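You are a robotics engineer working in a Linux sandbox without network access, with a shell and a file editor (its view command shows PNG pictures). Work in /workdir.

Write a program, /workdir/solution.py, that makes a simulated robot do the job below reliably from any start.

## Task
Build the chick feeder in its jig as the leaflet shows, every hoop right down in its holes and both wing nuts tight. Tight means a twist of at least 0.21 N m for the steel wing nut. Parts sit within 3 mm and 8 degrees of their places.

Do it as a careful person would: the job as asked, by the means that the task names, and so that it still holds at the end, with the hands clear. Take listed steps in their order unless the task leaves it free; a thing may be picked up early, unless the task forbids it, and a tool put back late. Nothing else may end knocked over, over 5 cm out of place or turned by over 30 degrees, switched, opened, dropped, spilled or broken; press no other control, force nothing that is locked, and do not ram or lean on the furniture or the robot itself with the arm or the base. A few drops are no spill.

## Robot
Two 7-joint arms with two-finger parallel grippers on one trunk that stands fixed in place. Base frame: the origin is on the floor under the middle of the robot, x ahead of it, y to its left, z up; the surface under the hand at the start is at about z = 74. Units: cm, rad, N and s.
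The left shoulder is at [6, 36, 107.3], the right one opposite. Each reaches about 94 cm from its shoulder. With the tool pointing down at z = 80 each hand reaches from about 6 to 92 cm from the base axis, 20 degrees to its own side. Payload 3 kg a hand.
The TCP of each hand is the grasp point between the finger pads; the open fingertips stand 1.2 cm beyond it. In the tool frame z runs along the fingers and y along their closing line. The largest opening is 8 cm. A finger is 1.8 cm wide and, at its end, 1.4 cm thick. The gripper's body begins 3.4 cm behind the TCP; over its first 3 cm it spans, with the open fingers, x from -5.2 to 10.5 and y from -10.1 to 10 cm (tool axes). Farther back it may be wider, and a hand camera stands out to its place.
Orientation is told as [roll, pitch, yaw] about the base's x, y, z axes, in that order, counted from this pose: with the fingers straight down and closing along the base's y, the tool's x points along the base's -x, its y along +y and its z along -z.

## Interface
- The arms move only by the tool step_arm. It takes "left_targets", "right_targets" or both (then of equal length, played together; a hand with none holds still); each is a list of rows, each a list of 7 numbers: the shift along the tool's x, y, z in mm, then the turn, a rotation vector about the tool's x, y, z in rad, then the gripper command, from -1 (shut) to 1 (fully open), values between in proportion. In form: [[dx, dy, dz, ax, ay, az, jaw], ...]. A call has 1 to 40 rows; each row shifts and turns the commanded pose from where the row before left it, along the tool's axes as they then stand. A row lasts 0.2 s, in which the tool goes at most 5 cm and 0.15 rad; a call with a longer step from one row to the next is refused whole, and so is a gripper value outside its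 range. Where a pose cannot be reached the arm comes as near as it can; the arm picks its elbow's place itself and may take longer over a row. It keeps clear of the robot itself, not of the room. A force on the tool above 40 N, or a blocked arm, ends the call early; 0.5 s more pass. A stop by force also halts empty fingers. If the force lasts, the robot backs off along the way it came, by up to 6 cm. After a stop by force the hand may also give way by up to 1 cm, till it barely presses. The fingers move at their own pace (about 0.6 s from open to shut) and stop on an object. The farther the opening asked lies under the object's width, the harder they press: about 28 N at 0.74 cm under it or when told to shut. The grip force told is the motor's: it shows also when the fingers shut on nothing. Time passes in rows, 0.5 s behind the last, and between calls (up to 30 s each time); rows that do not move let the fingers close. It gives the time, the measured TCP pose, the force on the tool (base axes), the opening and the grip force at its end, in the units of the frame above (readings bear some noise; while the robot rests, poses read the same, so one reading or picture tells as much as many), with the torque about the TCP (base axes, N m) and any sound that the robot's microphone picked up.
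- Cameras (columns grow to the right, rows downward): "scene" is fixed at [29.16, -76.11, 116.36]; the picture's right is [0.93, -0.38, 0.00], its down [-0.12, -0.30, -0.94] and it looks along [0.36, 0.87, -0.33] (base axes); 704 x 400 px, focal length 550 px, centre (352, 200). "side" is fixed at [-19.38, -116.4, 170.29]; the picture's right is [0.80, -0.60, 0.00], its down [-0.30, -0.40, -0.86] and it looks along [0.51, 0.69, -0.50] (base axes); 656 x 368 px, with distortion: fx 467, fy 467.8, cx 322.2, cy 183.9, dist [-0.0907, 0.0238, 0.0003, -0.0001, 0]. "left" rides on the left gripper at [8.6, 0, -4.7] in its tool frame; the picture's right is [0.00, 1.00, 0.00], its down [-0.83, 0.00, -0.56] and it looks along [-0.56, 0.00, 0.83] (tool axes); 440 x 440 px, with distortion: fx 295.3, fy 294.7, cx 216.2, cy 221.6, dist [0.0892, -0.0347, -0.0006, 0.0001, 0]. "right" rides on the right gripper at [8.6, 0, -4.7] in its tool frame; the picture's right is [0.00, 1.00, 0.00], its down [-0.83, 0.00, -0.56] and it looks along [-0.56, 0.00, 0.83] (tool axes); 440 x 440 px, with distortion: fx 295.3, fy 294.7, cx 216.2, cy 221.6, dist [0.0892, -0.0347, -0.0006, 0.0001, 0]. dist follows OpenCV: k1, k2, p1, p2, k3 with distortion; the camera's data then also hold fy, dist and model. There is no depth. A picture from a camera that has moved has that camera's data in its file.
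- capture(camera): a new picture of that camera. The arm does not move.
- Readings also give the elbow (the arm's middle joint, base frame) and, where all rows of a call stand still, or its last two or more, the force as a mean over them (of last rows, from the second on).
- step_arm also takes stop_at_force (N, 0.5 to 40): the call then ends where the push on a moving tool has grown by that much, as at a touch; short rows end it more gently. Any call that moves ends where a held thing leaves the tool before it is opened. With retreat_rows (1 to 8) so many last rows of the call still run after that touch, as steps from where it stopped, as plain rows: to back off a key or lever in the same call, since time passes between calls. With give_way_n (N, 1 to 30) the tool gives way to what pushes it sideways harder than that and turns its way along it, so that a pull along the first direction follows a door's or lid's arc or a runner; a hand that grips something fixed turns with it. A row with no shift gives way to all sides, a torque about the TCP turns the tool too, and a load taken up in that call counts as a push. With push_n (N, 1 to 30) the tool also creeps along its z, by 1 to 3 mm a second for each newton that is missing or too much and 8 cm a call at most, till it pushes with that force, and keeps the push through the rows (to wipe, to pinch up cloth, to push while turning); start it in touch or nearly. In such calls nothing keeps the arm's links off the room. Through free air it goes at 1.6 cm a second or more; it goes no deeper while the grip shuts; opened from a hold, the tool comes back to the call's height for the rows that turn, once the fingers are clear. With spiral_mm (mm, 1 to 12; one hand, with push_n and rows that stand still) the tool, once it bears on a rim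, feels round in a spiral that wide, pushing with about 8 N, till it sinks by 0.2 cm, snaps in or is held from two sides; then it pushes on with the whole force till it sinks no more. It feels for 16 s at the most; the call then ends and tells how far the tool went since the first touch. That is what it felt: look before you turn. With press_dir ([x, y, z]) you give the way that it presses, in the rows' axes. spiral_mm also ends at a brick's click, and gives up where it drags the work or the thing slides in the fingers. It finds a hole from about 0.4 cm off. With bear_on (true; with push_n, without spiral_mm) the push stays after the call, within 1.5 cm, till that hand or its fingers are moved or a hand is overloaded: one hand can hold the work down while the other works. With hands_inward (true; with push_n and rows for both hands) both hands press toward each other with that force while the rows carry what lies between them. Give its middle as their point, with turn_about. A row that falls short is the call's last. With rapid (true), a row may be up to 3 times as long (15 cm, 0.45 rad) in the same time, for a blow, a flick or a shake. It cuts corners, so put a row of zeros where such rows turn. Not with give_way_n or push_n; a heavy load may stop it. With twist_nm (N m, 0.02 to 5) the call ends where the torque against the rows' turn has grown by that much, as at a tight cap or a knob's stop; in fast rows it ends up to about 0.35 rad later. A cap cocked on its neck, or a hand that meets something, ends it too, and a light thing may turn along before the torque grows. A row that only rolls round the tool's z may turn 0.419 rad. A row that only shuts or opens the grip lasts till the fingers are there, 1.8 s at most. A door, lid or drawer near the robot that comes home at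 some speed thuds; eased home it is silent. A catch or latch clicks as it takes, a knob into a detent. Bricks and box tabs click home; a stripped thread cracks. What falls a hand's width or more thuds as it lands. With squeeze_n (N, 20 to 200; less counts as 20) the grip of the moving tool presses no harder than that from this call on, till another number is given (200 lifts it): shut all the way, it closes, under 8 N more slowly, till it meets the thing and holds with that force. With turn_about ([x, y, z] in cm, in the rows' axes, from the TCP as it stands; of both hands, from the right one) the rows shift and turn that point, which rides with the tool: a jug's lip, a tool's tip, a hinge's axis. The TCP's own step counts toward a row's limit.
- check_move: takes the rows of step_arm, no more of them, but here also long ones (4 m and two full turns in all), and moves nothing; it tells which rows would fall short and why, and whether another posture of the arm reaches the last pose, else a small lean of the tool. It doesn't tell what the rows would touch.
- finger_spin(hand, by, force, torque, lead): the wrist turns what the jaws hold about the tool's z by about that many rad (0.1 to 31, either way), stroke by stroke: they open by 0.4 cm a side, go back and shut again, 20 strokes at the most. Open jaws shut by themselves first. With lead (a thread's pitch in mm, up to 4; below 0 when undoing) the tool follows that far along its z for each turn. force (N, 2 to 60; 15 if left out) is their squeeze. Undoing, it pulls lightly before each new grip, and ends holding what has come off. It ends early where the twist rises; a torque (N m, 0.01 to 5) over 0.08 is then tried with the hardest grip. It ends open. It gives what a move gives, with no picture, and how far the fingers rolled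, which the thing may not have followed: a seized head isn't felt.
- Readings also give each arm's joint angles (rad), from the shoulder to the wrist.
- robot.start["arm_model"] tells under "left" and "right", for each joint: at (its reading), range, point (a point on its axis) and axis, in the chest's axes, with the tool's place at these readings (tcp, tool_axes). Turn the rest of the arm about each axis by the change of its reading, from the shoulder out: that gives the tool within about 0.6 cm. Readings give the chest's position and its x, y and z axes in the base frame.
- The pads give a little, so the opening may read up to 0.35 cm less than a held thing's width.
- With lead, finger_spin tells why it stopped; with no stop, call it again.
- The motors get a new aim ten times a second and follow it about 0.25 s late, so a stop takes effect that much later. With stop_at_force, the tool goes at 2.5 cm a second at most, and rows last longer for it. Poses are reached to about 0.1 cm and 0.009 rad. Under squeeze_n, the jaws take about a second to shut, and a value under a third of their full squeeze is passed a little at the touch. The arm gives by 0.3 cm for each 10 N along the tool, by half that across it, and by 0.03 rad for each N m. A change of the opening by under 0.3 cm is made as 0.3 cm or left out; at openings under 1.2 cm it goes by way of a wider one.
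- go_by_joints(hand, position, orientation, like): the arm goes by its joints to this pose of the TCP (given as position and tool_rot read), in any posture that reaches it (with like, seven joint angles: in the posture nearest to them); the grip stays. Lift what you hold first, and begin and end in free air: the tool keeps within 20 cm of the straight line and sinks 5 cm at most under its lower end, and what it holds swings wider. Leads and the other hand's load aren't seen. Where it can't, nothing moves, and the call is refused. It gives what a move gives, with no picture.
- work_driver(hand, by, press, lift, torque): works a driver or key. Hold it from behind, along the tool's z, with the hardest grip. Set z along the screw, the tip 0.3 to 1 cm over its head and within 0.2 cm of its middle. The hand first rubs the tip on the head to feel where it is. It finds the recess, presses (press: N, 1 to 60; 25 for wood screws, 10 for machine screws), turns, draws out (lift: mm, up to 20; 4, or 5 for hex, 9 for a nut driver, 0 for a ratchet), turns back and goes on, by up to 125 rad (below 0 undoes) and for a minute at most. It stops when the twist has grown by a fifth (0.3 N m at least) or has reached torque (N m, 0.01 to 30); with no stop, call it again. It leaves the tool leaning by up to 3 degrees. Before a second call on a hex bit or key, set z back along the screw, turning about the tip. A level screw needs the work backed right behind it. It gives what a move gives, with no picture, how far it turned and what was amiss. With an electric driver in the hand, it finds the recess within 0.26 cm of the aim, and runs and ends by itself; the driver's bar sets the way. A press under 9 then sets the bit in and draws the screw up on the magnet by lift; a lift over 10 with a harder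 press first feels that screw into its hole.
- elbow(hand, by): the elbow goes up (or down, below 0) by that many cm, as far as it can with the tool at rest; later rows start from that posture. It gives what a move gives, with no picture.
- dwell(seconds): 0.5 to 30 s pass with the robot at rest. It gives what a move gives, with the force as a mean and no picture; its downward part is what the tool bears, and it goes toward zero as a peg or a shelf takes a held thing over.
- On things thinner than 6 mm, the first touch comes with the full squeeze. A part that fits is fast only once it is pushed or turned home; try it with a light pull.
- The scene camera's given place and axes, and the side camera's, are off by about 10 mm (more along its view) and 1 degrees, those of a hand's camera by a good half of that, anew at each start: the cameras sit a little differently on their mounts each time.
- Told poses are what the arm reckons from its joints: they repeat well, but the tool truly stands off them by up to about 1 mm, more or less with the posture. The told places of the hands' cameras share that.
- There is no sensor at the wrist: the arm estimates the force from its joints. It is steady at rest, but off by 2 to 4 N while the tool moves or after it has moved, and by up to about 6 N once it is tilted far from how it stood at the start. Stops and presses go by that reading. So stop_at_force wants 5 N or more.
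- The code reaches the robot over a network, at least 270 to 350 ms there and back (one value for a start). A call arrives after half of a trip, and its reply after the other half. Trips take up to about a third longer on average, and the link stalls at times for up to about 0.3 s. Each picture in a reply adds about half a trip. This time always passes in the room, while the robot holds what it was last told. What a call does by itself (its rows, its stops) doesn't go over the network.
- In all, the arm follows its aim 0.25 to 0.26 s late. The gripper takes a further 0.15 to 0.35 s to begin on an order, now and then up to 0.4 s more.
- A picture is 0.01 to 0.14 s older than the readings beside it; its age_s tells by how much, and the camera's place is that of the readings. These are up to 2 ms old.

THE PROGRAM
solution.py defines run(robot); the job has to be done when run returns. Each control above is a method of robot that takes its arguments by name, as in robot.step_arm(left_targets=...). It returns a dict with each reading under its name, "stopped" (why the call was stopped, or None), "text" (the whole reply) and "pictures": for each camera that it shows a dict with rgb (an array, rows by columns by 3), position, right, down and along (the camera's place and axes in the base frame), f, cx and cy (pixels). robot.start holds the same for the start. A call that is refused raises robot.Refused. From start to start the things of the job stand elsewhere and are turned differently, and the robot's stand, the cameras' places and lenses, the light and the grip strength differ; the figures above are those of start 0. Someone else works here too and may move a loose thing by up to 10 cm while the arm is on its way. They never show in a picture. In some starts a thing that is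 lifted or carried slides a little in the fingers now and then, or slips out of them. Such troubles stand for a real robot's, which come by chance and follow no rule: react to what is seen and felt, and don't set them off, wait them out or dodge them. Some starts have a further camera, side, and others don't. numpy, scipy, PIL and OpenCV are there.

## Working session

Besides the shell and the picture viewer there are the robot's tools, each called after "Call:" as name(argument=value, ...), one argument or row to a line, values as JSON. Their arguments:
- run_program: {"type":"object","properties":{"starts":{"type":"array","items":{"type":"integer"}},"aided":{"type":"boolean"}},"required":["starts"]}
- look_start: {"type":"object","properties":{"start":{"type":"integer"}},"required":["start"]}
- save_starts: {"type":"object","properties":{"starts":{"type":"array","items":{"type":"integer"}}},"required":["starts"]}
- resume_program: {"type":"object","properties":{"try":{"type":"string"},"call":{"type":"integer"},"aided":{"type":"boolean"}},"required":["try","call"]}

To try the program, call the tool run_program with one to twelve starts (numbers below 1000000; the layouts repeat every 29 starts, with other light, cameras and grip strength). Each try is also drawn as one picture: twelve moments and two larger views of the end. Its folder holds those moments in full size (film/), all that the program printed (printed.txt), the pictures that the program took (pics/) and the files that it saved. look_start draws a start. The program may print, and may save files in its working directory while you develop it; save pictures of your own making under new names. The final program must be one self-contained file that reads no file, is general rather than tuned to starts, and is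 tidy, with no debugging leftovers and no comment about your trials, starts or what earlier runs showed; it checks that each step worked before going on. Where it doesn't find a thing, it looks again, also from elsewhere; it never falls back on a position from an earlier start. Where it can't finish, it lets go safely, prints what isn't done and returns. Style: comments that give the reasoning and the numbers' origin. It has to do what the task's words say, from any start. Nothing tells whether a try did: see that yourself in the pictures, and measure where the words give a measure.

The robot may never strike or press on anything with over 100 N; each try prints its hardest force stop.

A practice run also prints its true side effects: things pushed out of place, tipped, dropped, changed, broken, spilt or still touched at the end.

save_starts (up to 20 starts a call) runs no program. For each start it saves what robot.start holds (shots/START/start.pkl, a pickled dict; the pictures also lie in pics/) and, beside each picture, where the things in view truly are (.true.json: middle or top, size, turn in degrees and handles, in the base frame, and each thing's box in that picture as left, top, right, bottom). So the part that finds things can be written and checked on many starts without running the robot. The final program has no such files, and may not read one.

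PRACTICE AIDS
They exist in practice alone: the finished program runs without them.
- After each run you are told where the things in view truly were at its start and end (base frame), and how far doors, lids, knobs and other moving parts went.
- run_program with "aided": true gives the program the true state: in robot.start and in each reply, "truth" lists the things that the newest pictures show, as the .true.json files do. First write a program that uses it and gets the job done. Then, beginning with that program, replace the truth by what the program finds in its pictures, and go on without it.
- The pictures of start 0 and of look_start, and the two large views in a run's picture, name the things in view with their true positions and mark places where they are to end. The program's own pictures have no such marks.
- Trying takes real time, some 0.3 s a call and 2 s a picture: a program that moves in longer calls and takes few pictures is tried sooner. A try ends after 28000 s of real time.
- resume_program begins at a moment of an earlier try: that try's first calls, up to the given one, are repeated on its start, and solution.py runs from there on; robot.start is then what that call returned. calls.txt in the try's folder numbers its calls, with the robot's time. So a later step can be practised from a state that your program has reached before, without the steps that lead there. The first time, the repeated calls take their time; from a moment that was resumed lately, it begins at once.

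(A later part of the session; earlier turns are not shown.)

```bash
cd /workdir; cat dev/r.sh; cat src/10_base.py | head -130; cat src/50_bench.py
```

```text
#!/bin/bash
# recovery digest: r.sh run start from to
awk -v a=${3:-0} -v b=${4:-99999} '$1>=a && $1<=b' /workdir/runs/$(printf %03d $1)_start$2/notes.txt | grep -v "STOP.*as much as\| trough \(left\|right\)\| stroke \| P \|wings \|tighten\|loaded\|twist \|hold hoop\|plan hoop\|refit hoop\|inspect hoop\|home \|  drawn" | grep -v "${V:-zzz}" | sed 's/np.float64//g; s/array//g; s/  */ /g' | cut -c1-${W:-150}
"""Builds the chick feeder in its jig, in the leaflet's order: two partitions,
eight hoops, two fork brackets, two wing nuts, the spinner bar.

Everything is found with the hand cameras, which are first calibrated on the
trough's hole pattern.  Lengths are in cm and angles in degrees unless noted.
The parts' sizes were measured in rectified close-ups; the hand's come from the
robot's description and from pictures of it.
"""
import copy
import functools
import itertools
from dataclasses import dataclass

import cv2
import numpy as np
from scipy.ndimage import map_coordinates
from scipy.optimize import least_squares, minimize
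from scipy.spatial import cKDTree
from scipy.spatial.transform import Rotation

X, Y, Z = np.eye(3)
TOOL_DOWN = np.diag([-1.0, 1.0, -1.0])   # the tool's axes at roll = pitch = yaw = 0
CAMERA_AT = np.array([8.6, 0.0, -4.7])   # the hand camera, in the tool frame
CAMERA_ALONG = np.array([-0.5635, 0.0, 0.8261])
SHOULDER = {"left": np.array([6.0, 36.0, 107.3]), "right": np.array([6.0, -36.0, 107.3])}
PARKING = np.array([40.0, 42.0])         # where the left hand waits; the right one opposite
BENCH = 74.0                             # as told; the trough's measured height refines it
FINGERTIP = 1.2                          # beyond the TCP


class Trouble(Exception):
    """A step did not work and cannot be mended."""


class Mishap(Exception):
    """Something went wrong with a thing in a way that another try may mend."""

    def __init__(self, thing, what):
        super().__init__(f"the {thing.name} {what}")
        self.thing = thing


# ------------------------------------------------------------------ geometry

def turn(axis, degrees):
    return Rotation.from_rotvec(np.radians(degrees) * np.asarray(axis, float)).as_matrix()


def down(yaw=0.0, pitch=0.0, roll=0.0):
    """Tool axes for fingers down.  A positive pitch lifts the camera's side."""
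    return turn(Z, yaw) @ turn(Y, pitch) @ turn(X, roll) @ TOOL_DOWN


def heading(degrees):
    return turn(Z, degrees) @ X


def bearing(v):
    return float(np.degrees(np.arctan2(v[1], v[0])))


def wrap(degrees, period=360.0):
    return (degrees + period / 2) % period - period / 2


def norm(v):
    return np.linalg.norm(v, axis=-1)


def unit(v):
    return v / norm(v)[..., None]


def at_height(p, z):
    return np.array([p[0], p[1], z], float)


def want(value, enough, weight=1.0):
    """A cost that is nothing where a margin is enough and rises ever faster below."""
    return weight * max(enough - value, 0) ** 2


def angle_between(a, b):
    return np.degrees(Rotation.from_matrix(a.T @ b).magnitude())


class Pose:
    """A rigid frame: origin p and axes R (as columns)."""

    def __init__(self, p, R=np.eye(3)):
        self.p, self.R = np.array(p, float), np.array(R, float)

    def __call__(self, points):
        return np.asarray(points, float) @ self.R.T + self.p

    def __matmul__(self, other):
        return Pose(self(other.p), self.R @ other.R)

    def inv(self):
        return Pose(-self.R.T @ self.p, self.R.T)

    def shifted(self, d):
        return Pose(self.p + d, self.R)

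    def turned(self, axis, degrees, about):
        R = turn(axis, degrees)
        return Pose(about + R @ (self.p - about), R @ self.R)

    def nudged(self, v):
        """Shifted by v[:3] and turned by the rotation vector v[3:] (rad), in its own axes."""
        return self @ Pose(v[:3], Rotation.from_rotvec(v[3:6]).as_matrix())

    @property
    def yaw(self):
        return bearing(self.R[:, 0])


def flat(p, yaw):
    return Pose(p, turn(Z, yaw))



# ------------------------------------------- the bench, and moving about over it

class Thing:
    def __init__(self, name, part, pose):
        self.name, self.part, self.pose = name, part, pose
        self.holder = None               # the rack or block that it stands in
        self.seat = None                 # its pose on the trough, once it is built in

    @property
    def middle(self):
        return self.pose(self.part.centre)

    @property
    def top(self):
        return self.pose(self.part.cloud)[:, 2].max()


class Bench:
    """What stands where, and the two hands that work among it."""

    def __init__(self, robot):
        self.robot = robot
        self.left, self.right = self.hands = Hand(robot, "left"), Hand(robot, "right")
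        self.things, self.height = [], BENCH

    def add(self, name, part, pose):
        self.things.append(Thing(name, part, pose))
        return self.things[-1]

    def other(self, hand):
        return self.left if hand is self.right else self.right

    def standing(self, without=()):
        return [t for t in self.things if t.pose is not None and t not in without
                and all(t is not hand.held for hand in self.hands)]

    def cloud(self, without=()):
        return np.vstack([np.zeros((0, 3))] + [t.pose(t.part.cloud) for t in self.standing(without)])

    def blockers(self, without=()):
        """Boxes that hide what lies behind them."""
        return [box for t in self.standing(without) for box in t.part.solids(t.pose)]

    def room(self, poses, opening, cloud, load=None):
        """The least room, beyond what it needs, around the hand and its load (part, hold) at some poses."""
        low, high, needed = hand_boxes(opening)
        corners, least = box_corners(low, high), 3.0
        for pose in poses:
            points = pose.inv()(cloud)
            near = (np.abs(points - [2, 0, -13]) < [14, 14, 18]).all(1)
            # The fingers work close to things on purpose, so a millimetre counts for more there;
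            # and the bench's height is known so well that it only has to be cleared.
            least = min(least, ((box_gaps(points[near], low, high) - needed) * np.where(needed < 0.2, 4, 1)).min(),
                        1 + (pose(corners)[..., 2].min(1) - self.height - needed).min() * 8)
            if load:
                part, hold = load
                bounds = part.cloud.min(0)[None], part.cloud.max(0)[None]
                # A load may slide down by 2 cm in the jaws, so it wants three times the room.
                least = min(least, (box_gaps((pose @ hold).inv()(cloud), *bounds)[0] - 0.3) / 3,
                            (pose @ hold)(part.cloud)[:, 2].min() - self.height - 0.3)
        return least

    def travel(self, hand, goal, polite=True, within=0.0):
        """Takes a hand to a goal, or within some cm.

        If the arm gets stuck, it rises, sends the other one off, takes its usual posture and tries again.
        """
        if polite:
            self.make_way(hand, goal)
            if hand.twisted and not hand.held:
                self.park(hand)
        stopped = hand.follow(self.route(hand, goal))
        if stopped and norm(hand.pose.p - goal.p) >= within:
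            note(f"STUCK {hand.side} {stopped[:30]} at {hand.pose.p} for {goal.p} {hand.joints} {hand.reply['text'][-300:]}")
            hand.move(Pose(at_height(hand.aim.p, max(hand.aim.p[2], self.height + 28)), hand.aim.R))
            if polite and not self.other(hand).held:
                self.park(self.other(hand))
            hand.untwist()
            stopped = hand.follow(self.route(hand, goal))
        if stopped and norm(hand.pose.p - goal.p) >= within:
            raise Trouble(f"the {hand.side} arm is stuck: {stopped}")

    def route(self, hand, goal):
        """Poses on a free way to a goal: up, across and down, no higher than it has to."""
        cloud, load = self.cloud(), hand.held and (hand.held.part, hand.hold)
        opening = max(hand.jaw, hand.opening)
        # Where the ends themselves are cramped, the way up and down need not be roomier than they are.
        wanted = min(1.0, self.room([hand.aim, goal], opening, cloud, load) - 0.05)
        best = (-np.inf, None)
        for back, rise in itertools.product((0, 6, 14), (0, 3, 7, 12, 18)):
            level = max(hand.aim.p[2], goal.p[2]) + rise
            ends = [Pose(at_height(end.p, level) - back * X * (end.p[0] > 62), end.R) for end in (hand.aim, goal)]
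            if back == rise == 0 and self.room(hand.swing(goal), opening, cloud, load) > 2:
                ends = [hand.aim, goal]
            legs = hand.line(ends[0]), hand.swing(ends[1], ends[0]), hand.line(goal, start=ends[1])
            path = sum(legs, [])
            halves = [hand.line(b, 2.0, a) for a, b in zip([hand.aim] + path, path)]
            merit = min(self.room(sum(halves, []), opening, cloud, load) - wanted, 0,
                        min(map(hand.slack, path)) - min(1.0, hand.slack(goal), hand.slack(hand.aim)) + 0.3)
            if norm(ends[1].p - ends[0].p) > 8:      # a long way across is taken fast, and less exactly
                merit -= 0.1 * want(self.room(legs[1], opening, cloud, load), 1)
            if merit > best[0]:
                best = (merit, legs)
            if merit >= 0:
                break
        if best[0] < -0.5 - max(wanted, 0):
            raise Trouble(f"there is no free way for the {hand.side} hand")
        # The arm lags a quarter of a second: a row's rest at each corner keeps it from cutting across.
        path, start = [], hand.aim
        for leg in best[1]:
            if norm(leg[-1].p - start.p) + angle_between(leg[-1].R, start.R) > 1e-3:
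                path += path[-1:] + leg
            start = leg[-1]
        return path or [goal]

    def parking(self, hand):
        return Pose([*PARKING * [1, hand.sign], self.height + 30], down())

    def park(self, hand):
        if norm(hand.aim.p - self.parking(hand).p) > 1:
            self.travel(hand, self.parking(hand), polite=False)
        hand.untwist()

    def make_way(self, hand, goal):
        """Sends the other hand off if it is near this one's way."""
        other = self.other(hand)
        way = np.linspace(hand.aim.p, goal.p, 12)
        beyond = (way[:, 1].max() - other.aim.p[1]) if hand is self.right else (other.aim.p[1] - way[:, 1].min())
        if not other.held and (beyond > -8 or norm((way - other.aim.p)[:, :2]).min() < 24):
            self.park(other)
```

```bash
cd /workdir; cat src/30_hand.py; cat src/35_parts.py; cat dev/u.py
```

```text
# ------------------------------------------------------------------ the arms

class Hand:
    """One arm.  Rows continue from the commanded pose, so that is tracked as `aim`."""

    def __init__(self, robot, side):
        self.robot, self.side = robot, side
        self.sign = 1 if side == "left" else -1
        self.mount = np.zeros(6)         # the camera's true place in its told frame
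        self.trough = None               # as this arm reckons; the arms differ by up to 1 mm
        self.hues = None                 # of steel and of the bench, in this camera's colour cast
        self.read(robot.start)
        self.aim, self.jaw = self.pose, 8.0
        self.held, self.hold = None, None   # a thing, and its pose in the tool frame

    def read(self, reply):
        self.reply = reply
        rotation = Rotation.from_euler("xyz", reply[self.side + "_tool_rot"]).as_matrix()
        self.pose = Pose(reply[self.side + "_position"], rotation @ TOOL_DOWN)
        self.joints = np.array(reply[self.side + "_joint angles"])
        self.force = np.array(reply[self.side + "_ft_force"])
        self.moment = np.array(reply[self.side + "_moment"])
        self.opening = reply[self.side + "_opening"]

    def rows(self, path, start):
        rows = []
        for pose in path:
            step = start.inv() @ pose
            rows.append([*map(float, step.p * 10), *map(float, Rotation.from_matrix(step.R).as_rotvec()),
                         float(np.clip(self.jaw / 4 - 1, -1, 1))])
            start = pose
        return rows

    def follow(self, path, **options):
        """Plays a list of poses, one a row.  Returns why it was stopped, or None."""
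        for first in range(0, len(path), 40):
            part, start = path[first:first + 40], self.aim
            self.read(self.robot.step_arm(**{self.side + "_targets": self.rows(part, start)}, **options))
            self.aim = part[-1]
            if self.held and self.jaw == 0 and (self.opening < 0.04 or "left the tool" in (self.reply["stopped"] or "")):
                thing, self.held, self.aim = self.held, None, self.pose
                thing.pose = self.pose @ self.hold
                raise Mishap(thing, "slipped out of the jaws")
            if self.reply["stopped"]:
                self.aim = self.pose
                return self.reply["stopped"]
            if norm(self.pose.p - self.aim.p) > 1.0:
                self.aim = self.pose
                return "out of reach"
            if not options and norm(start.p - self.aim.p) > 0.15:
                # The commanded pose creeps, and each move scatters by 0.3 mm: so trust each reading in part.
                off = self.aim.inv() @ self.pose
                self.aim = self.aim.nudged(0.4 * np.r_[off.p, Rotation.from_matrix(off.R).as_rotvec()])
        return None

    def line(self, goal, step=4.0, start=None, twist=8.0):
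        """Poses along the straight way to a goal; a row may go 5 cm and 8.6 degrees."""
        start = start or self.aim
        spin = Rotation.from_matrix(start.R.T @ goal.R).as_rotvec()
        n = max(1, int(np.ceil(max(norm(goal.p - start.p) / step, np.degrees(norm(spin)) / twist) - 1e-6)))
        return [Pose(start.p + (goal.p - start.p) * i / n, start.R @ Rotation.from_rotvec(spin * i / n).as_matrix())
                for i in range(1, n + 1)]

    def move(self, goal, step=4.0, **options):
        return self.follow(self.line(goal, step), **options)

    def swing(self, goal, start=None):
        """Like line(), but turning about the vertical the way that the wrist's range allows."""
        start = start or self.aim
        (yaw0, lean0), (yaw1, lean1) = self.split(start), self.split(goal)
        tilt = Rotation.from_matrix(lean0.T @ lean1).as_rotvec()
        n = max(1, int(np.ceil(max(norm(goal.p - start.p) / 4, (abs(yaw1 - yaw0) + np.degrees(norm(tilt))) / 8))))
        return [Pose(start.p + (goal.p - start.p) * t,
                     turn(Z, yaw0 + (yaw1 - yaw0) * t) @ lean0 @ Rotation.from_rotvec(tilt * t).as_matrix())
                for t in np.arange(1, n + 1) / n]

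    def split(self, pose):
        """A tool's yaw, unwrapped about the middle of the wrist's range, and the lean that is left."""
        yaw = bearing(pose.R[:, 1]) - 90
        middle = self.middle_yaw(pose.p)
        return middle + wrap(yaw - middle), turn(Z, -yaw) @ pose.R

    def middle_yaw(self, p):
        # The last joint's range is centred 45 degrees off the arm's own bearing.
        return bearing(p - SHOULDER[self.side]) - 45 * self.sign

    def slack(self, pose):
        """How far the arm stays short of its full stretch or fold, and the wrist of its stops (a cm for 5 degrees)."""
        # From the arm's model: the wrist lies 21 cm behind the TCP and 8.8 cm off the tool's axis, 21.3 to
        # 71.9 cm from the shoulder; the upper arm spans 32.7 cm, the forearm 39.3 cm with its axis 12 degrees
        # lower; and the hand can point 33 degrees above that axis.
        shoulder = SHOULDER[self.side]
        inward = pose.inv()(shoulder) * [1, 1, 0]
        wrist = pose(8.8 * inward / norm(inward) - 21 * Z) - shoulder
        span, out = norm(wrist), heading(bearing(pose.p - shoulder))
        bend = np.arccos(np.clip((span ** 2 + 39.3 ** 2 - 32.7 ** 2) / (2 * 39.3 * span), -1, 1))
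        raised = np.degrees(np.arctan2(pose.R[:, 2] @ out, -pose.R[2, 2]) - np.arctan2(wrist @ out, -wrist[2]) + bend) + 12
        beside = norm(pose(-14 * Z)[:2] - PARKING * [1, -self.sign]) - 29   # the other hand, when that is parked
        return min(71.9 - span, span - 21.3, (33 - raised) / 5, (160 - abs(self.split(pose)[0] - self.middle_yaw(pose.p))) / 5, beside)

    def within_reach(self, pose):
        """A pose for looking, drawn toward the middle of the arm's range if need be: at full stretch the elbow may lock."""
        way = at_height([50, 20 * self.sign], pose.p[2]) - pose.p
        return next((near for near in (pose.shifted(share * way) for share in np.linspace(0, 1, 31)) if self.slack(near) > 1.3), pose)

    @property
    def twisted(self):
        """With the wrist near the shoulder's axis, the first and third joints wind up against each other."""
        return abs(self.joints[2]) > 1.0

    @property
    def wound_up(self):
        """So near those joints' stops, at 2.86 rad, that the arm no longer follows its rows."""
        return np.abs(self.joints[[0, 2]]).max() > 2.7

    def untwist(self):
        """Back to the posture with the elbow straight up, if it is not near that; for free air only."""
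        if abs(self.joints[2]) < 0.4:
            return
        like = [float(np.radians(bearing(self.pose.p - SHOULDER[self.side]))), -0.3, 0.0, 2.5, 0.0, 1.0, 0.0]
        try:
            self.read(self.robot.go_by_joints(hand=self.side, position=self.reply[self.side + "_position"],
                                              orientation=self.reply[self.side + "_tool_rot"], like=like))
        except self.robot.Refused as refusal:
            print(f"the {self.side} arm keeps its posture: {refusal}")
        self.aim = self.pose

    def press(self, goal, force, step=0.1):
        """Goes slowly to a goal and stops at a touch.  At 0.5 cm/s the arm's lag adds some 6 N."""
        return self.follow(self.line(goal, step), stop_at_force=force)

    def grip(self, opening):
        self.jaw = opening
        return self.follow([self.aim])

    def settle(self, goal, back=Z):
        """Arrives within about 0.5 mm.  The arm ignores steps under 1 mm, so it comes in by 2.5 mm steps."""
        for _ in range(3):
            stopped = self.follow(self.line(goal.shifted(0.5 * back), 1.0) + [goal.shifted(0.25 * back), goal])
            if stopped or (norm(self.pose.p - goal.p) < 0.08 and angle_between(self.pose.R, goal.R) < 0.4):
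                break
        return stopped

    def solids(self):
        return [(self.pose, low, high) for low, high, _ in zip(*hand_boxes(self.opening))]

    def look(self, at=None):
        """A picture from this hand's camera.  at: the other hand, if that is in it."""
        picture = self.robot.capture(camera=self.side)["pictures"][self.side]
        return View(picture, self.mount, self.opening, self.hues, (at or self).solids())


def viewpoint(target, distance, yaw=0.0, pitch=0.0):
    """The tool pose from which the hand camera looks at a target."""
    R = down(yaw, pitch)
    return Pose(target - R @ (CAMERA_ALONG * distance + CAMERA_AT), R)



# ----------------------------------------------------------------- the parts

def box_corners(low, high):
    pick = np.array(list(itertools.product((False, True), repeat=3)))
    return np.where(pick, high[:, None], low[:, None])


class Part:
    """A shape: its outline for the cameras, and boxes (low, high) and their surface points for planning."""

    def __init__(self, outline, boxes, opaque=True):
        self.outline, self.opaque = outline, opaque
        self.boxes = np.array(boxes, float)
        clouds = []
        for low, high in self.boxes:
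            axes = [np.linspace(a, b, int(np.ceil((b - a) / 0.7)) + 1) for a, b in zip(low, high)]
            grid = np.stack(np.meshgrid(*axes), -1).reshape(-1, 3)
            clouds.append(grid[((grid == low) | (grid == high)).any(1)])
        self.cloud = np.vstack(clouds)
        self.centre = self.cloud.mean(0)

    def solids(self, pose):
        return [(pose, low, high) for low, high in self.boxes] if self.opaque else []


def solid(*boxes):
    return Part(Outline(*(cuboid(low, high) for low, high in boxes)), boxes)


def ring(centre, radius, faces, pieces=12):
    corners = [centre + radius * heading(360 * i / pieces) for i in range(pieces + 1)]
    return Outline(*(edge(a, b, faces((a + b) / 2 - centre)) for a, b in zip(corners, corners[1:])))


# Partition: origin in the middle of its top edge, x along that edge.
PARTITION_HEIGHT = 4.8
PARTITION = solid(([-2.7, -0.08, -PARTITION_HEIGHT], [2.7, 0.08, 0]))
# Its block: origin on the bench, x across the two slots.
BLOCK = solid(([-4, -3.5, 0], [4, 3.5, 2]))
BLOCK_PLACES = [flat([x, 0, 5.6], 90) for x in (-2, 2)]

# Hoop: origin on the wire's axis in the middle of its flat top, x toward a leg.
HOOP_LEG, HOOP_DROP = 3.45, 5.6
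HOOP_BENDS = [[-HOOP_LEG, 0, -HOOP_DROP], [-HOOP_LEG, 0, -1.98], [-1.33, 0, 0],
              [1.33, 0, 0], [HOOP_LEG, 0, -1.98], [HOOP_LEG, 0, -HOOP_DROP]]
HOOP_WIRE = Outline(*(edge(a, b, radius=0.15) for a, b in zip(HOOP_BENDS, HOOP_BENDS[1:])))
HOOP_TIPS = Outline(*(edge([3.59 * k, -0.06, -HOOP_DROP], [3.59 * k, 0.06, -HOOP_DROP], (k * X, k * X), spacing=0.02)
                      for k in (-1, 1)))
HOOP = Part(Outline(HOOP_WIRE, HOOP_TIPS), [(p - 0.13, p + 0.13) for p in HOOP_WIRE.points[::3]], opaque=False)
# Their rack: origin on the bench, x along the row.
RACK = solid(([-13, -4.75, 0], [13, 4.75, 1.8]))
RACK_PLACES = [flat([(i - 3.5) * 3.2, 0, 6.2], 90) for i in range(8)]

# Bracket: origin under its hole, x away from the upright.
UPRIGHT, SLOT_BOTTOM, BRACKET_HEIGHT = -4.17, 10.9, 12.4
FORK = [[2, 0.2], [2, 11], [1.15, BRACKET_HEIGHT], [0.5, BRACKET_HEIGHT], [0.28, 11.9], [0.28, SLOT_BOTTOM]]
BRACKET = Part(Outline(prism([[UPRIGHT - 0.1, k * y, z] for k in (1, -1) for y, z in FORK[::k]], 0.2 * X, ribs=False),
                       cuboid([UPRIGHT - 0.1, -2, 0], [1.83, 2, 0.2]), ring(0.2 * Z, 0.35, lambda out: (Z, Z))),
               [([UPRIGHT - 0.1, -2, 0], [1.83, 2, 0.2]), ([UPRIGHT - 0.1, -2, 0], [UPRIGHT + 0.1, 2, SLOT_BOTTOM]),
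                ([UPRIGHT - 0.1, -1.5, SLOT_BOTTOM], [UPRIGHT + 0.1, -0.4, BRACKET_HEIGHT]),
                ([UPRIGHT - 0.1, 0.4, SLOT_BOTTOM], [UPRIGHT + 0.1, 1.5, BRACKET_HEIGHT])])

# Bar: origin in its middle, x along it.
BAR_HALF, PIN_RADIUS = 0.85, 0.2
BAR = Part(Outline(cuboid([-12, -BAR_HALF, -BAR_HALF], [12, BAR_HALF, BAR_HALF], 0.3),
                   *(edge([12.1 * k, 0, 0], [13.3 * k, 0, 0], radius=PIN_RADIUS) for k in (-1, 1))),
           [([-12, -BAR_HALF, -BAR_HALF], [12, BAR_HALF, BAR_HALF]), ([-13.4, -0.1, -0.1], [13.4, 0.1, 0.1])])

# Wing nut: origin in the middle of its base, x along the wings.
NUT_RADIUS, NUT_BODY, NUT_HEIGHT, WING_REACH, WING_LEVEL = 0.7, 0.97, 2.0, 1.54, 1.3
WING = np.array([[0.68, 0, 0.33], [1.2, 0, 0.55], [WING_REACH, 0, WING_LEVEL], [1.47, 0, 1.8], [1.3, 0, 1.98],
                 [0.84, 0, 1.92], [0.55, 0, NUT_BODY]])
WINGS = [prism(WING * [k, 1, 1] - 0.13 * Y, 0.26 * Y, 0.15, ribs=False) for k in (-1, 1)]
NUT_RIMS = Outline(ring(0 * Z, NUT_RADIUS, lambda out: (out, -Z), 20), ring(NUT_BODY * Z, NUT_RADIUS, lambda out: (out, Z), 20))
NUT = Part(Outline(*(wing.where(np.abs(wing.points[:, 0]) + wing.points[:, 2].clip(NUT_BODY) > NUT_RADIUS + NUT_BODY) for wing in WINGS),
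                   NUT_RIMS, ring(0 * Z, 0.31, lambda out: (-Z, -Z)), ring(NUT_BODY * Z, 0.31, lambda out: (Z, Z)),
                   edge(0.05 * Z, 0.9 * Z, radius=NUT_RADIUS, spacing=0.12)),
           [([-0.62, -0.3, 0], [0.62, 0.3, NUT_BODY]), ([-0.3, -0.62, 0], [0.3, 0.62, NUT_BODY]),
            ([0.8, -0.13, 0.65], [1.4, 0.13, 1.9]), ([-1.4, -0.13, 0.65], [-0.8, 0.13, 1.9])])
NUT_PIECES = [NUT_RIMS.points] + [wing.points for wing in WINGS]
NUT_SPOT = solid(([-1.7, -1.7, 0], [1.7, 1.7, NUT_HEIGHT]))   # a nut that has not been seen closely yet

# Leaflet: an A3 sheet that leans back; origin in the middle of its lower edge, x along it, z up the sheet.
LEAFLET_LEAN = 27.0
LEAFLET = Part(Outline(edge([-21, 0, 0], [21, 0, 0], spacing=0.6),
                       *(edge([x, 0, 0], [x, 0, 20], spacing=0.6) for x in (-21, 21))),
               [([-21, 0, 0], [21, 0.2, 29.7])])

# Trough in its jig: origin in the middle at the rim's height, x along it to the robot's left.
RIM = 5.35                               # above the bench
FLOOR, END_PLATE, STUD_TOP = -3.68, -3.85, -2.15
GUIDE, STUD = 5.6, 16.55
HOLE_PITCH, HOLE_SPAN, HOLE_DIAMETER = 2.8, 6.9, 0.45
HOLES = np.array([[(i - 3.5) * HOLE_PITCH, side * HOLE_SPAN / 2, 0] for i in range(8) for side in (-1, 1)])
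TROUGH_HALF = Outline(edge([-11.8, 4.137, 0], [11.8, 4.137, 0], (Z, Y), spacing=0.5),
                      edge([-11.8, 2.785, 0], [11.8, 2.785, 0], (Z, -Y), spacing=0.5),
                      edge([12.01, -2.5, 0], [12.01, 2.5, 0], (Z, -X)), edge([12.18, -3.9, 0], [12.18, 3.9, 0], (Z, X)),
                      edge([12.18, -4, END_PLATE], [12.18, 4, END_PLATE], (X, X), spacing=0.15),
                      *(edge([12.18, 4.137 * k, -3.6], [12.18, 4.137 * k, -0.2], (X, k * Y)) for k in (-1, 1)),
                      edge([18.98, -4.7, END_PLATE], [18.98, 4.7, END_PLATE], (Z, Z)),
                      *(edge([13, y, END_PLATE], [18.7, y, END_PLATE], (Z, Z)) for y in (-4.99, 4.99)),
                      edge([STUD, 0, -3.5], [STUD, 0, -2.3], radius=0.3, spacing=0.05),
                      *(ring(hole, 0.24, lambda out: (Z, Z), 8) for hole in HOLES[::2]))
TROUGH_BOXES = [([-12.1, 2.85, FLOOR], [12.1, 4.1, 0]), ([12.04, -4.1, FLOOR], [12.17, 4.1, 0]),
                ([-20.6, 5.1, -RIM], [20.6, 6.6, -3.15]), ([19.1, -6.6, -RIM], [20.6, 6.6, -3.15]),
                ([0, -6.6, -RIM], [20.6, 6.6, -4.0])]
TROUGH = Part(Outline(TROUGH_HALF, TROUGH_HALF.placed(flat([0, 0, 0], 180))),
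              TROUGH_BOXES + [([-x1, -y1, z0], [-x0, -y0, z1]) for (x0, y0, z0), (x1, y1, z1) in TROUGH_BOXES])
FEEDER = solid(([-12.6, -3.6, 0], [12.6, 3.6, 4.6]), ([-12.6, -2, 0], [12.6, 2, 8.6]))   # all that will stand on it

PARTS = {"partition": PARTITION, "block": BLOCK, "hoop": HOOP, "rack": RACK, "bracket": BRACKET,
         "nut": NUT_SPOT, "bar": BAR, "leaflet": LEAFLET}
STOCK = {"block": ("partition", BLOCK_PLACES), "rack": ("hoop", RACK_PLACES)}


def leaning(hoop, degrees):
    """A hoop's pose with the same tips, leaning by some angle."""
    return Pose(hoop(-HOOP_DROP * Z), turn(Z, hoop.yaw) @ turn(X, degrees)) @ Pose(HOOP_DROP * Z)


def hand_boxes(opening):
    """The hand in its tool frame: boxes, and the room that each should keep around it."""
    half = opening / 2
    boxes = [([-0.9, half, -0.6], [0.9, half + 1.4, FINGERTIP], 0.12),
             ([-1.1, half + 0.4, -1.3], [1.1, half + 1.85, -0.6], 0.15), ([-1.1, half + 0.6, -3.4], [1.1, half + 2.5, -1.3], 0.15)]
    boxes += [([x0, -y1, z0], [x1, -y0, z1], room) for (x0, y0, z0), (x1, y1, z1), room in boxes]
    boxes += [([-2.2, -10.2, -6], [2.2, 10.2, -3.4], 0.5), ([-3.0, -10.2, -11], [3.0, 10.2, -6], 0.5),   # body
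              ([-5.2, -2.2, -8.7], [-2.8, 2.2, -4.4], 0.4),                                              # box on its back
              ([8.2, -1.5, -7], [10.3, 1.5, -3.7], 0.4), ([2, -1.5, -10], [11.3, 1.5, -5.2], 0.4),       # camera, stalk
              ([-4.5, -8, -17], [8, 8, -11], 0.6), ([-8, -8, -28], [8, 8, -17], 1.0)]                    # wrist
    return [np.array(column, float) for column in zip(*boxes)]


HAND_CLOUD = solid(*zip(*hand_boxes(4.0)[:2])).cloud[::5]


def box_gaps(points, low, high):
    """For each box, its distance from the nearest of some points; negative if one is inside."""
    if not len(points):
        return np.full(len(low), np.inf)
    out = np.maximum(low[:, None] - points, points - high[:, None])
    return (norm(np.maximum(out, 0)) + np.minimum(out.max(2), 0)).min(1)

import sys,pickle,glob,cv2,numpy as np
sys.path.insert(0,'/workdir/dev')
from sol import *
from truth import truth
import sol; sol.note=lambda t:print(t); sol.mark=lambda *a:None
np.set_printoptions(suppress=True,precision=3,linewidth=200)
def load(run,start=None):
    f=glob.glob(f'/workdir/runs/{int(run):03d}_start{"*" if start is None else start}/log.pkl')[0]; return pickle.load(open(f,'rb'))
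def starts(run): return sorted(int(f.split('start')[1].split('/')[0]) for f in glob.glob(f'/workdir/runs/{int(run):03d}_start*/log.pkl'))
def mont(ims,cols,out='/workdir/dev/a.png'):
    ims=[cv2.cvtColor(i,cv2.COLOR_GRAY2BGR) if i.ndim==2 else i for i in ims]
    h=max(i.shape[0] for i in ims); w=max(i.shape[1] for i in ims)
    ims=[cv2.copyMakeBorder(i,0,h-i.shape[0],0,w-i.shape[1],0) for i in ims]
    while len(ims)%cols: ims.append(ims[0]*0)
    cv2.imwrite(out,np.vstack([np.hstack(ims[i:i+cols]) for i in range(0,len(ims),cols)]))
def V(l,mount=None):
    p,R,o=l.get('at') or (l['p'],l['R'],l['open'])
    return View(l['pic'],l['mount'] if mount is None else mount,l['open'],l.get('hues'),[(Pose(p,R),a,b) for a,b,_ in zip(*hand_boxes(o))])
def draw(v,pts=(),sc=1.,box=None,txt='',gam=.8,pts2=()):
    im=v.rgb[:,:,::-1]; x0=y0=0
    if box is not None:
        x0,y0,x1,y1=[int(b) for b in box]; im=cv2.getRectSubPix(np.ascontiguousarray(im),(x1-x0,y1-y0),((x0+x1-1)/2,(y0+y1-1)/2))
    im=cv2.resize(im,None,fx=sc,fy=sc,interpolation=cv2.INTER_CUBIC if sc>=1 else cv2.INTER_AREA)
    im=(255*(im/255.)**gam).astype(np.uint8)
    for P,col in ((pts,(0,255,0)),(pts2,(0,0,255))):
      if len(P):
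        for u in v.project(np.array(P).reshape(-1,3)):
            c=(u-[x0,y0]+.5)*sc-.5; cv2.circle(im,(int(c[0]*16),int(c[1]*16)),12,col,-1,cv2.LINE_AA,4)
    if txt: cv2.putText(im,txt,(3,13),0,.45,(0,255,255),1)
    return im
def around(v,p,half): u=v.project(p); return (u[0]-half,u[1]-half,u[0]+half,u[1]+half)
def grid(v,o,ex,ey,w,h,res=.02,step=.5,gam=.75,txt=''):
    nx,ny=int(w/res/2),int(h/res/2)
    a,b=np.meshgrid(np.arange(-nx,nx+1)*res,-np.arange(-ny,ny+1)*res)
    im=v.sample(v.rgb,np.array(o)+a[...,None]*ex+b[...,None]*ey)[:,:,::-1]; im=(255*(im/255.)**gam).astype(np.uint8).copy()
    for i in range(-60,61):
        for j in range(-60,61):
            u,t=int(round(i*step/res+nx)),int(round(-j*step/res+ny))
            if 0<=u<=2*nx and 0<=t<=2*ny: cv2.circle(im,(u,t),2 if (i%2==0 and j%2==0) else 1,(0,0,255) if i==0 or j==0 else (0,255,0),-1)
    if txt: cv2.putText(im,txt,(3,13),0,.45,(0,255,255),1)
    return im
def TT(l): return Pose(*l['trough'])
def tr(run,s,name): return [t for t in pickle.load(open(f'/workdir/runs/{int(run):03d}_start{s}/truth.pkl','rb')) if t['name']==name]
def drawo(v,o,sc=1,box=None,txt='',boxes=(),anywhere=False,gam=.8):
    idx=edge_profiles(v,o,1,boxes,anywhere)[0]; return draw(v,o.points[idx],sc,box,txt,gam)
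def survey_views(run,s):
    L=load(run,s)
    if run==10:
        M=pickle.load(open('/workdir/dev/m10.pkl','rb')); return [V(l,M[s,l['side']][0]) for l in L if l['tag']=='survey'],flat(*M[s,'left'][1:])
    return [V(l) for l in L if l['tag']=='survey'],TT(L[-1])
def hues_of(run,s,side,T,mount):
    shots=[V(l,mount) for l in load(run,s) if l['side']==side and l['tag'] in('cal','calibrate')]
    ar=patch(Pose([0,0,-RIM]),24,16,.5); areas=patch(Pose([0,0,FLOOR]),11,2,.5),ar[np.abs(ar[...,1])>8][None]
    return [np.median(np.vstack([v.sample(v.hue,T(a))[v.shows(v.project(T(a)))] for v in shots]),axis=0) for a in areas]
def survey2(run,s):
    vs,T=survey_views(run,s)
    for side,part in (('right',vs[:4]),('left',vs[4:])):
        m=Rotation.from_matrix((part[0].told.inv()@part[0].cam).R).as_rotvec(); m=np.r_[(part[0].told.inv()@part[0].cam).p,m]
        h=hues_of(run,s,side,T,m)
        for v in part: v.hues=h
    return vs,T
class FakeRobot:
    class Refused(Exception): pass
    start=pickle.load(open('/workdir/shots/0/start.pkl','rb'))
def marks(run,s): return pickle.load(open(glob.glob(f'/workdir/runs/{int(run):03d}*_start{s}/marks.pkl')[0],'rb'))
def bench_of(S):
    _pq=lambda P: None if P is None else Pose(*P)
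    B=Bench(FakeRobot()); B.height=S['height']
    for n,p,P,_,seat,tight in S['things']: t=B.add(n,getattr(sol,p),_pq(P)); t.seat=_pq(seat)
    for t,row in zip(B.things,S['things']): t.holder=None if row[3] is None else B.things[row[3]]
    B.trough=next(t for t in B.things if t.name=='trough')
    for h,d in zip(B.hands,S['hands']):
        h.mount=np.array(d['mount']); h.trough=_pq(d['trough']); h.hues=[np.array(x) for x in d['hues']]; h.aim=h.pose=_pq(d['aim']); h.jaw=d['jaw']
        h.held=None if d['held'] is None else B.things[d['held']]; h.hold=_pq(d['hold'])
    return B
def why(B,h,tool,opening,without=()):
    rooms={f'{t.name}':round(B.room([tool.shifted(r*Z) for r in (0,2,5)],opening,t.pose(t.part.cloud)),2) for t in sorted(B.standing(without),key=lambda t:-B.room([tool.shifted(r*Z) for r in (0,2,5)],opening,t.pose(t.part.cloud)))}
    return 'slack %.1f %.1f'%(h.slack(tool),h.slack(tool.shifted(7*Z))),{k:float(v) for k,v in rooms.items() if v<0.9}
```

```bash
cd /workdir; for s in 1 4 8; do echo == $s; grep -n "DROP\|FAILED\|MISHAP" runs/040_start$s/notes.txt | cut -c1-110; done
```

```text
== 1
9: 144 #29 DROP nut [-13.1   1.1   6.8]
11: 144 #29 MISHAP the nut was let fall
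23: 251 #44 DROP nut [-18.7  -2.2   7.1]
25: 251 #44 MISHAP the nut was let fall
62: 518 #78 DROP partition [5.5 0.  7.8]
64: 518 #78 MISHAP the partition was let fall
70: 543 #85 MISHAP the partition was not between the jaws
76: 566 #92 MISHAP the partition was not between the jaws
82: 590 #99 MISHAP the partition was not between the jaws
88: 616 #106 MISHAP the partition was not between the jaws
94: 645 #113 MISHAP the partition was not between the jaws
100: 676 #120 MISHAP the partition was not between the jaws
127: 778 #142 MISHAP the partition is out of the hands' reach
133: 808 #149 MISHAP the partition is out of the hands' reach
139: 841 #156 MISHAP the partition is out of the hands' reach
145: 876 #163 MISHAP the partition is out of the hands' reach
151: 909 #170 MISHAP the partition is out of the hands' reach
157: 943 #177 MISHAP the partition is out of the hands' reach
163: 978 #184 MISHAP the partition is out of the hands' reach
169:1011 #191 MISHAP the partition is out of the hands' reach
173:1047 #198 FAILED a step went wrong 8 times
310:1435 #273 DROP bracket [ 6.5 -0.2 12.7]
312:1435 #273 MISHAP the bracket was let fall
320:1494 #283 DROP bracket [14.   0.   5.7]
322:1494 #283 MISHAP the bracket was let fall
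558:2131 #364 MISHAP the bracket would not go into its place
781:2602 #425 MISHAP the bracket would not go into its place
1003:3080 #486 MISHAP the bracket would not go into its place
1226:3551 #547 MISHAP the bracket would not go into its place
1453:4043 #608 MISHAP the bracket would not go into its place
1674:4510 #669 MISHAP the bracket would not go into its place
1678:4540 #676 FAILED a step went wrong 8 times
1697:4617 #687 DROP nut [14.   2.8  7.9]
1699:4617 #687 MISHAP the nut was let fall
1708:4671 #698 DROP nut [16.5  0.   1. ]
1710:4671 #698 MISHAP the nut was let fall
== 4
9: 151 #29 DROP nut [10.1  1.4  3.5]
11: 151 #29 MISHAP the nut was let fall
23: 246 #41 DROP nut [10.  -0.9  3.6]
25: 246 #41 MISHAP the nut was let fall
43: 528 #88 MISHAP the nut is not where it seemed to be
50: 564 #98 MISHAP the nut is not where it seemed to be
57: 599 #108 MISHAP the nut is not where it seemed to be
86: 752 #131 DROP partition [ 5.6 -0.   4.8]
88: 752 #131 MISHAP the partition was let fall
100: 868 #151 MISHAP the partition would not go into its place
106: 893 #158 MISHAP the partition was not between the jaws
112: 921 #165 MISHAP the partition was not between the jaws
118: 946 #172 MISHAP the partition was not between the jaws
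124: 973 #179 MISHAP the partition was not between the jaws
130:1002 #186 MISHAP the partition was not between the jaws
136:1031 #193 MISHAP the partition was not between the jaws
137:1040 #197 FAILED a step went wrong 8 times
143:1055 #200 MISHAP the partition was not between the jaws
149:1088 #207 MISHAP the partition was not between the jaws
155:1114 #214 MISHAP the partition was not between the jaws
161:1144 #221 MISHAP the partition was not between the jaws
167:1170 #228 MISHAP the partition was not between the jaws
173:1195 #235 MISHAP the partition was not between the jaws
179:1228 #242 MISHAP the partition was not between the jaws
185:1252 #249 MISHAP the partition was not between the jaws
186:1261 #253 FAILED a step went wrong 8 times
199:1324 #265 MISHAP the hoop is not in its place
218:1454 #293 MISHAP the hoop is not in its place
225:1525 #309 FAILED the hoop is not to be found
238:1587 #321 MISHAP the hoop is not in its place
257:1722 #349 MISHAP the hoop is not in its place
276:1855 #377 MISHAP the hoop is not in its place
305:2035 #414 MISHAP the hoop is not in its place
312:2105 #430 FAILED the hoop is not to be found
== 8
9: 146 #29 DROP nut [ 1.5 -1.9  8.2]
11: 146 #29 MISHAP the nut was let fall
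23: 254 #43 DROP nut [-12.    2.8   6.7]
25: 254 #43 MISHAP the nut was let fall
58: 589 #81 DROP partition [ 5.6 -0.   7.8]
60: 589 #81 MISHAP the partition was let fall
81: 681 #101 MISHAP the partition is out of the hands' reach
87: 718 #108 MISHAP the partition is out of the hands' reach
93: 753 #115 MISHAP the partition is out of the hands' reach
99: 786 #122 MISHAP the partition is out of the hands' reach
105: 820 #129 MISHAP the partition is out of the hands' reach
111: 853 #136 MISHAP the partition is out of the hands' reach
117: 886 #143 MISHAP the partition is out of the hands' reach
123: 921 #150 MISHAP the partition is out of the hands' reach
127: 955 #157 FAILED a step went wrong 8 times
260:1337 #232 DROP bracket [13.8 -0.2  5.6]
262:1337 #232 MISHAP the bracket was let fall
284:1588 #262 DROP bracket [14.2  0.  12.7]
286:1588 #262 MISHAP the bracket was let fall
534:2295 #358 MISHAP the bracket would not go into its place
572:2478 #389 DROP nut [16.6 -0.   0.9]
574:2478 #389 MISHAP the nut was let fall
590:2831 #454 FAILED the nut is not to be found
594:2850 #457 MISHAP the nut is out of the hand's reach
601:2942 #470 MISHAP the nut is out of the hand's reach
608:3037 #483 MISHAP the nut is out of the hand's reach
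615:3130 #496 MISHAP the nut is out of the hand's reach
622:3222 #509 MISHAP the nut is out of the hand's reach
629:3317 #522 MISHAP the nut is out of the hand's reach
636:3418 #535 MISHAP the nut is out of the hand's reach
643:3510 #548 MISHAP the nut is out of the hand's reach
647:3584 #558 FAILED a step went wrong 8 times
724:3796 #577 DROP bar [-14.9  -8.1  14.8]
726:3796 #577 MISHAP the bar was let fall
```

```bash
cd /workdir; W=190 dev/r.sh 40 1 510 830 | head -60; echo; W=170 dev/r.sh 40 4 750 930 | head -40
```

```text
 512 #78 refit partition 0.87 27 moved [-0.02 -0. 0.02] 0.4
 514 #78 grip 0.16
 518 #78 DROP partition [5.5 0. 7.8]
 518 #78 MISHAP the partition was let fall
 527 #82 plan partition ('left', (0.6), ([51.1, 15.9, 79.6]))
 532 #84 refit partition 0.61 82 moved [ 0.26 -0.11 -0.03] 2.3
 538 #85 refit partition 0.58 22 moved [ 0.26 -0.05 -0.02] 0.2
 540 #85 grip 0.0
 543 #85 MISHAP the partition was not between the jaws
 552 #89 plan partition ('left', (0.6), ([51.1, 16. , 79.6]))
 556 #91 refit partition 0.69 73 moved [-0.24 -0.07 -0.02] 1.4
 562 #92 refit partition 0.61 31 moved [-0.19 0.05 -0.02] 2.4
 564 #92 grip 0.0
 566 #92 MISHAP the partition was not between the jaws
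 575 #96 plan partition ('left', (0.6), ([51.1, 15.9, 79.6]))
 580 #98 refit partition 0.67 73 moved [ 0.22 -0.08 0.01] 2.9
 585 #99 refit partition 0.53 27 moved [ 0.12 -0.02 0.02] 0.4
 587 #99 grip 0.0
 590 #99 MISHAP the partition was not between the jaws
 599 #103 plan partition ('left', (0.6), ([51.2, 15.9, 79.6]))
 604 #105 refit partition 0.71 68 moved [ 0.1 -0.1 -0.02] 3.1
 611 #106 refit partition 0.69 67 moved [ 0.27 -0.07 -0.03] 0.5
 613 #106 grip 0.0
 616 #106 MISHAP the partition was not between the jaws
 626 #110 plan partition ('left', (0.6), ([51.1, 15.9, 79.6]))
 634 #112 refit partition 0.72 70 moved [ 0.1 -0.01 0.03] 3.6
 641 #113 refit partition 0.64 22 moved [ 0.22 -0.04 0.02] 0.2
 643 #113 grip 0.0
 645 #113 MISHAP the partition was not between the jaws
 654 #117 plan partition ('left', (0.6), ([51. , 16. , 79.6]))
 665 #119 refit partition 0.73 69 moved [-0.01 -0.05 -0.04] 3.3
 671 #120 refit partition 0.74 19 moved [ 0.11 -0.03 -0.03] 0.5
 673 #120 grip 0.0
 676 #120 MISHAP the partition was not between the jaws
 702 #128 seek [(0.89, 63, 4, 75), (0.87, 63, 4, 76), (0.87, 63, 4, 76), (0.87, 63, 4, 76)]
 720 #131 seek [(0.8, 63, 4, 76), (0.8, 63, 4, 76), (0.8, 63, 4, 76), (0.77, 63, 4, 76)]
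 720 #131 fallen partition 0.80 (([62.7, 4.2, 76. ]), ([0.01, 1. , 0.02])) [([62.8, 4.1, 76.0], -150.0, 90)]
 720 #131 plan partition ('left', (0.6), ([50.4, 11.8, 79.6]))
 730 #133 refit partition 0.99 88 moved [ 0.11 -0.04 -0.04] 0.2
 737 #134 refit partition 0.79 37 moved [-0.01 0. -0.01] 0.5
 739 #134 grip 0.16
 747 #136 hold partition 0.80 [ 0.07 -0.01 0.06] [-0. 0.3 -0. ]
 750 #138 hold partition 0.77 [-0.02 0.01 0.02] [ 0.2 -0.4 0.1]
 758 #138 probe [0. 0. 0.] True 0.09 F [-0.1 1.2 0.7]
 759 #140 hold partition 0.78 [0.1 0.01 0.03] [-0. 2.8 0.1]
 766 #140 probe [0. 0. 0.] False 0.41 F [-0.3 -0.4 0.5]
 778 #142 inspect partition 0.79 [ 0.03 -0.01 0.05] [-0.1 -0.9 -0.5] [([59.1, -6.4, 78.1], -90.0, 0)]
 778 #142 plan partition None
 778 #142 MISHAP the partition is out of the hands' reach
 790 #146 seek [(0.77, 63, 4, 76), (0.77, 63, 4, 76), (0.77, 63, 4, 76), (0.76, 63, 4, 76)]
 808 #149 seek [(0.79, 63, 4, 76), (0.79, 63, 4, 76), (0.79, 63, 4, 76), (0.78, 63, 4, 76)]
 808 #149 fallen partition 0.79 (([62.8, 4.2, 76. ]), ([-0.01, -1. , 0. ])) [([62.8, 4.1, 76.0], -150.0, 90)]
 808 #149 plan partition None
 808 #149 MISHAP the partition is out of the hands' reach
 823 #153 seek [(0.77, 63, 4, 76), (0.77, 63, 4, 76), (0.77, 63, 4, 76), (0.77, 63, 4, 76)]

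 752 #131 DROP partition [ 5.6 -0. 4.8]
 752 #131 MISHAP the partition was let fall
 778 #139 seek [(0.82, 67, 12, 77), (0.81, 67, 12, 78), (0.8, 66, 12, 78), (0.79, 66, 12, 78)]
 796 #142 seek [(0.77, 67, 12, 78), (0.76, 61, 9, 81), (0.76, 67, 12, 77), (0.76, 67, 12, 77)]
 796 #142 fallen partition 0.77 (([66.9, 11.8, 77.6]), ([ 0.88, -0.46, 0.06])) []
 796 #142 plan partition ('left', (0.7), ([49. , 30.8, 79.6]))
 806 #144 refit partition 0.87 67 moved [ 0.04 -0.07 -0.04] 0.0
 812 #145 refit partition 0.88 67 moved [ 0.01 0. -0.01] 0.1
 814 #145 grip 0.17
 823 #147 hold partition 0.49 [ 1.21 0. -0.18] [ 0.1 34.3 0. ]
 835 #149 hold partition 0.74 [-0.11 -0.01 0.4 ] [-0.2 -0.2 -0.3]
 847 #151 hold partition 0.74 [-0.03 -0.01 -0.07] [-0.2 0.6 -0.3]
 868 #151 MISHAP the partition would not go into its place
 878 #155 plan partition ('left', (0.7), ([49. , 30.9, 79.6]))
 883 #157 refit partition 0.58 65 moved [ 0.15 0.12 -0. ] 1.2
 888 #158 refit partition 0.81 57 moved [ 0.13 0.22 -0. ] 3.0
 891 #158 grip 0.0
 893 #158 MISHAP the partition was not between the jaws
 903 #162 plan partition ('left', (0.7), ([49. , 30.9, 79.6]))
 909 #164 refit partition 0.82 57 moved [0.2 0.29 0. ] 4.6
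 916 #165 refit partition 0.83 55 moved [ 0.16 0.08 -0. ] 0.4
 918 #165 grip 0.0
 921 #165 MISHAP the partition was not between the jaws
 930 #169 plan partition ('left', (0.7), ([49.1, 30.8, 79.6]))
```

```bash
cd /workdir; W=200 dev/r.sh 40 8 2470 2950 | head -40; echo; grep -n "DROP nut" runs/040_start3/notes.txt; W=200 dev/r.sh 40 3 2300 3500 | grep -A14 "DROP nut" | head -50
```

```text
2470 #389 grip 2.96
2478 #389 DROP nut [16.6 -0. 0.9]
2478 #389 MISHAP the nut was let fall
2507 #395 study [0.43, 0.43, 0.46, 0.43, 0.52, 0.46, 0.4, 0.44, 0.47, 0.45]
2520 #398 comb 21 [0.38, 0.33, 0.35, 0.39, 0.36, 0.38, 0.39, 0.43, 0.34, 0.32, 0.4, 0.31]
2535 #400 study [0.35, 0.3, 0.35, 0.34, 0.34, 0.36, 0.3, 0.32, 0.37, 0.32]
2549 #403 comb 20 [0.36, 0.4, 0.41, 0.38, 0.24, 0.17, 0.43, 0.17, 0.26, 0.2, 0.36, 0.41]
2568 #406 comb 31 [0.69, 0.71, 0.58, 0.62, 0.65, 0.7, 0.63, 0.54, 0.53, 0.68, 0.48, 0.44]
2596 #409 comb 27 [0.66, 0.56, 0.57, 0.51, 0.5, 0.51, 0.57, 0.47, 0.43, 0.46, 0.42, 0.46]
2614 #411 comb 18 [0.44, 0.38, 0.35, 0.38, 0.45, 0.35, 0.43, 0.47, 0.36, 0.4, 0.34, 0.42]
2638 #414 comb 20 [0.44, 0.51, 0.38, 0.46, 0.39, 0.33, 0.3, 0.46, 0.41, 0.35, 0.35, 0.44]
2672 #417 comb 20 [0.42, 0.38, 0.41, 0.37, 0.38, 0.38, 0.39, 0.45, 0.44, 0.45, 0.43, 0.41]
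2783 #445 study [0.35, 0.37, 0.46, 0.44, 0.42, 0.44, 0.43, 0.42, 0.44, 0.43]
2797 #448 comb 23 [0.44, 0.48, 0.38, 0.41, 0.37, 0.47, 0.4, 0.43, 0.34, 0.49, 0.39, 0.43]
2811 #450 study [0.38, 0.34, 0.46, 0.48, 0.44, 0.46, 0.44, 0.37, 0.44, 0.34]
2818 #452 comb 23 [0.52, 0.42, 0.44, 0.42, 0.41, 0.36, 0.38, 0.32, 0.44, 0.36, 0.32, 0.34]
2829 #453 study [0.37, 0.36, 0.35, 0.39, 0.39, 0.29, 0.27, 0.24, 0.37, 0.37]
2831 #454 comb 32 [0.65, 0.65, 0.61, 0.68, 0.69, 0.62, 0.65, 0.63, 0.63, 0.64, 0.63, 0.63]
2831 #454 FAILED the nut is not to be found
2850 #457 comb 30 [0.77, 0.72, 0.76, 0.73, 0.76, 0.64, 0.46, 0.56, 0.52, 0.71, 0.52, 0.5]
2850 #457 right [ 60.8 -17.9 76.1] [ 0.29 -0.92 -0.25] level 1.34 [([60.8, -17.9, 76.1], 102)]
2850 #457 MISHAP the nut is out of the hand's reach
2891 #464 comb 32 [0.74, 0.74, 0.74, 0.74, 0.55, 0.73, 0.55, 0.58, 0.55, 0.49, 0.58, 0.74]
2921 #467 comb 32 [0.8, 0.72, 0.8, 0.8, 0.59, 0.69, 0.63, 0.59, 0.58, 0.64, 0.51, 0.57]
2921 #467 right [ 60.9 -17.9 76.1] [ 0.21 -0.96 -0.19] level 1.40 [([60.8, -17.9, 76.1], 102)]
2942 #470 comb 31 [0.8, 0.72, 0.8, 0.79, 0.69, 0.59, 0.77, 0.51, 0.59, 0.57, 0.52, 0.48]
2942 #470 right [ 60.8 -17.9 76.1] [ 0.21 -0.96 -0.19] level 1.39 [([60.8, -17.9, 76.1], 102)]
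2942 #470 MISHAP the nut is out of the hand's reach

9: 137 #29 DROP nut [-6.  -2.1  6.1]
32: 343 #57 DROP nut [-4.4 -1.7  6.6]
318:1622 #265 DROP nut [16.5  0.1  1. ]
336:1907 #318 DROP nut [-16.5  -0.    1.1]
```

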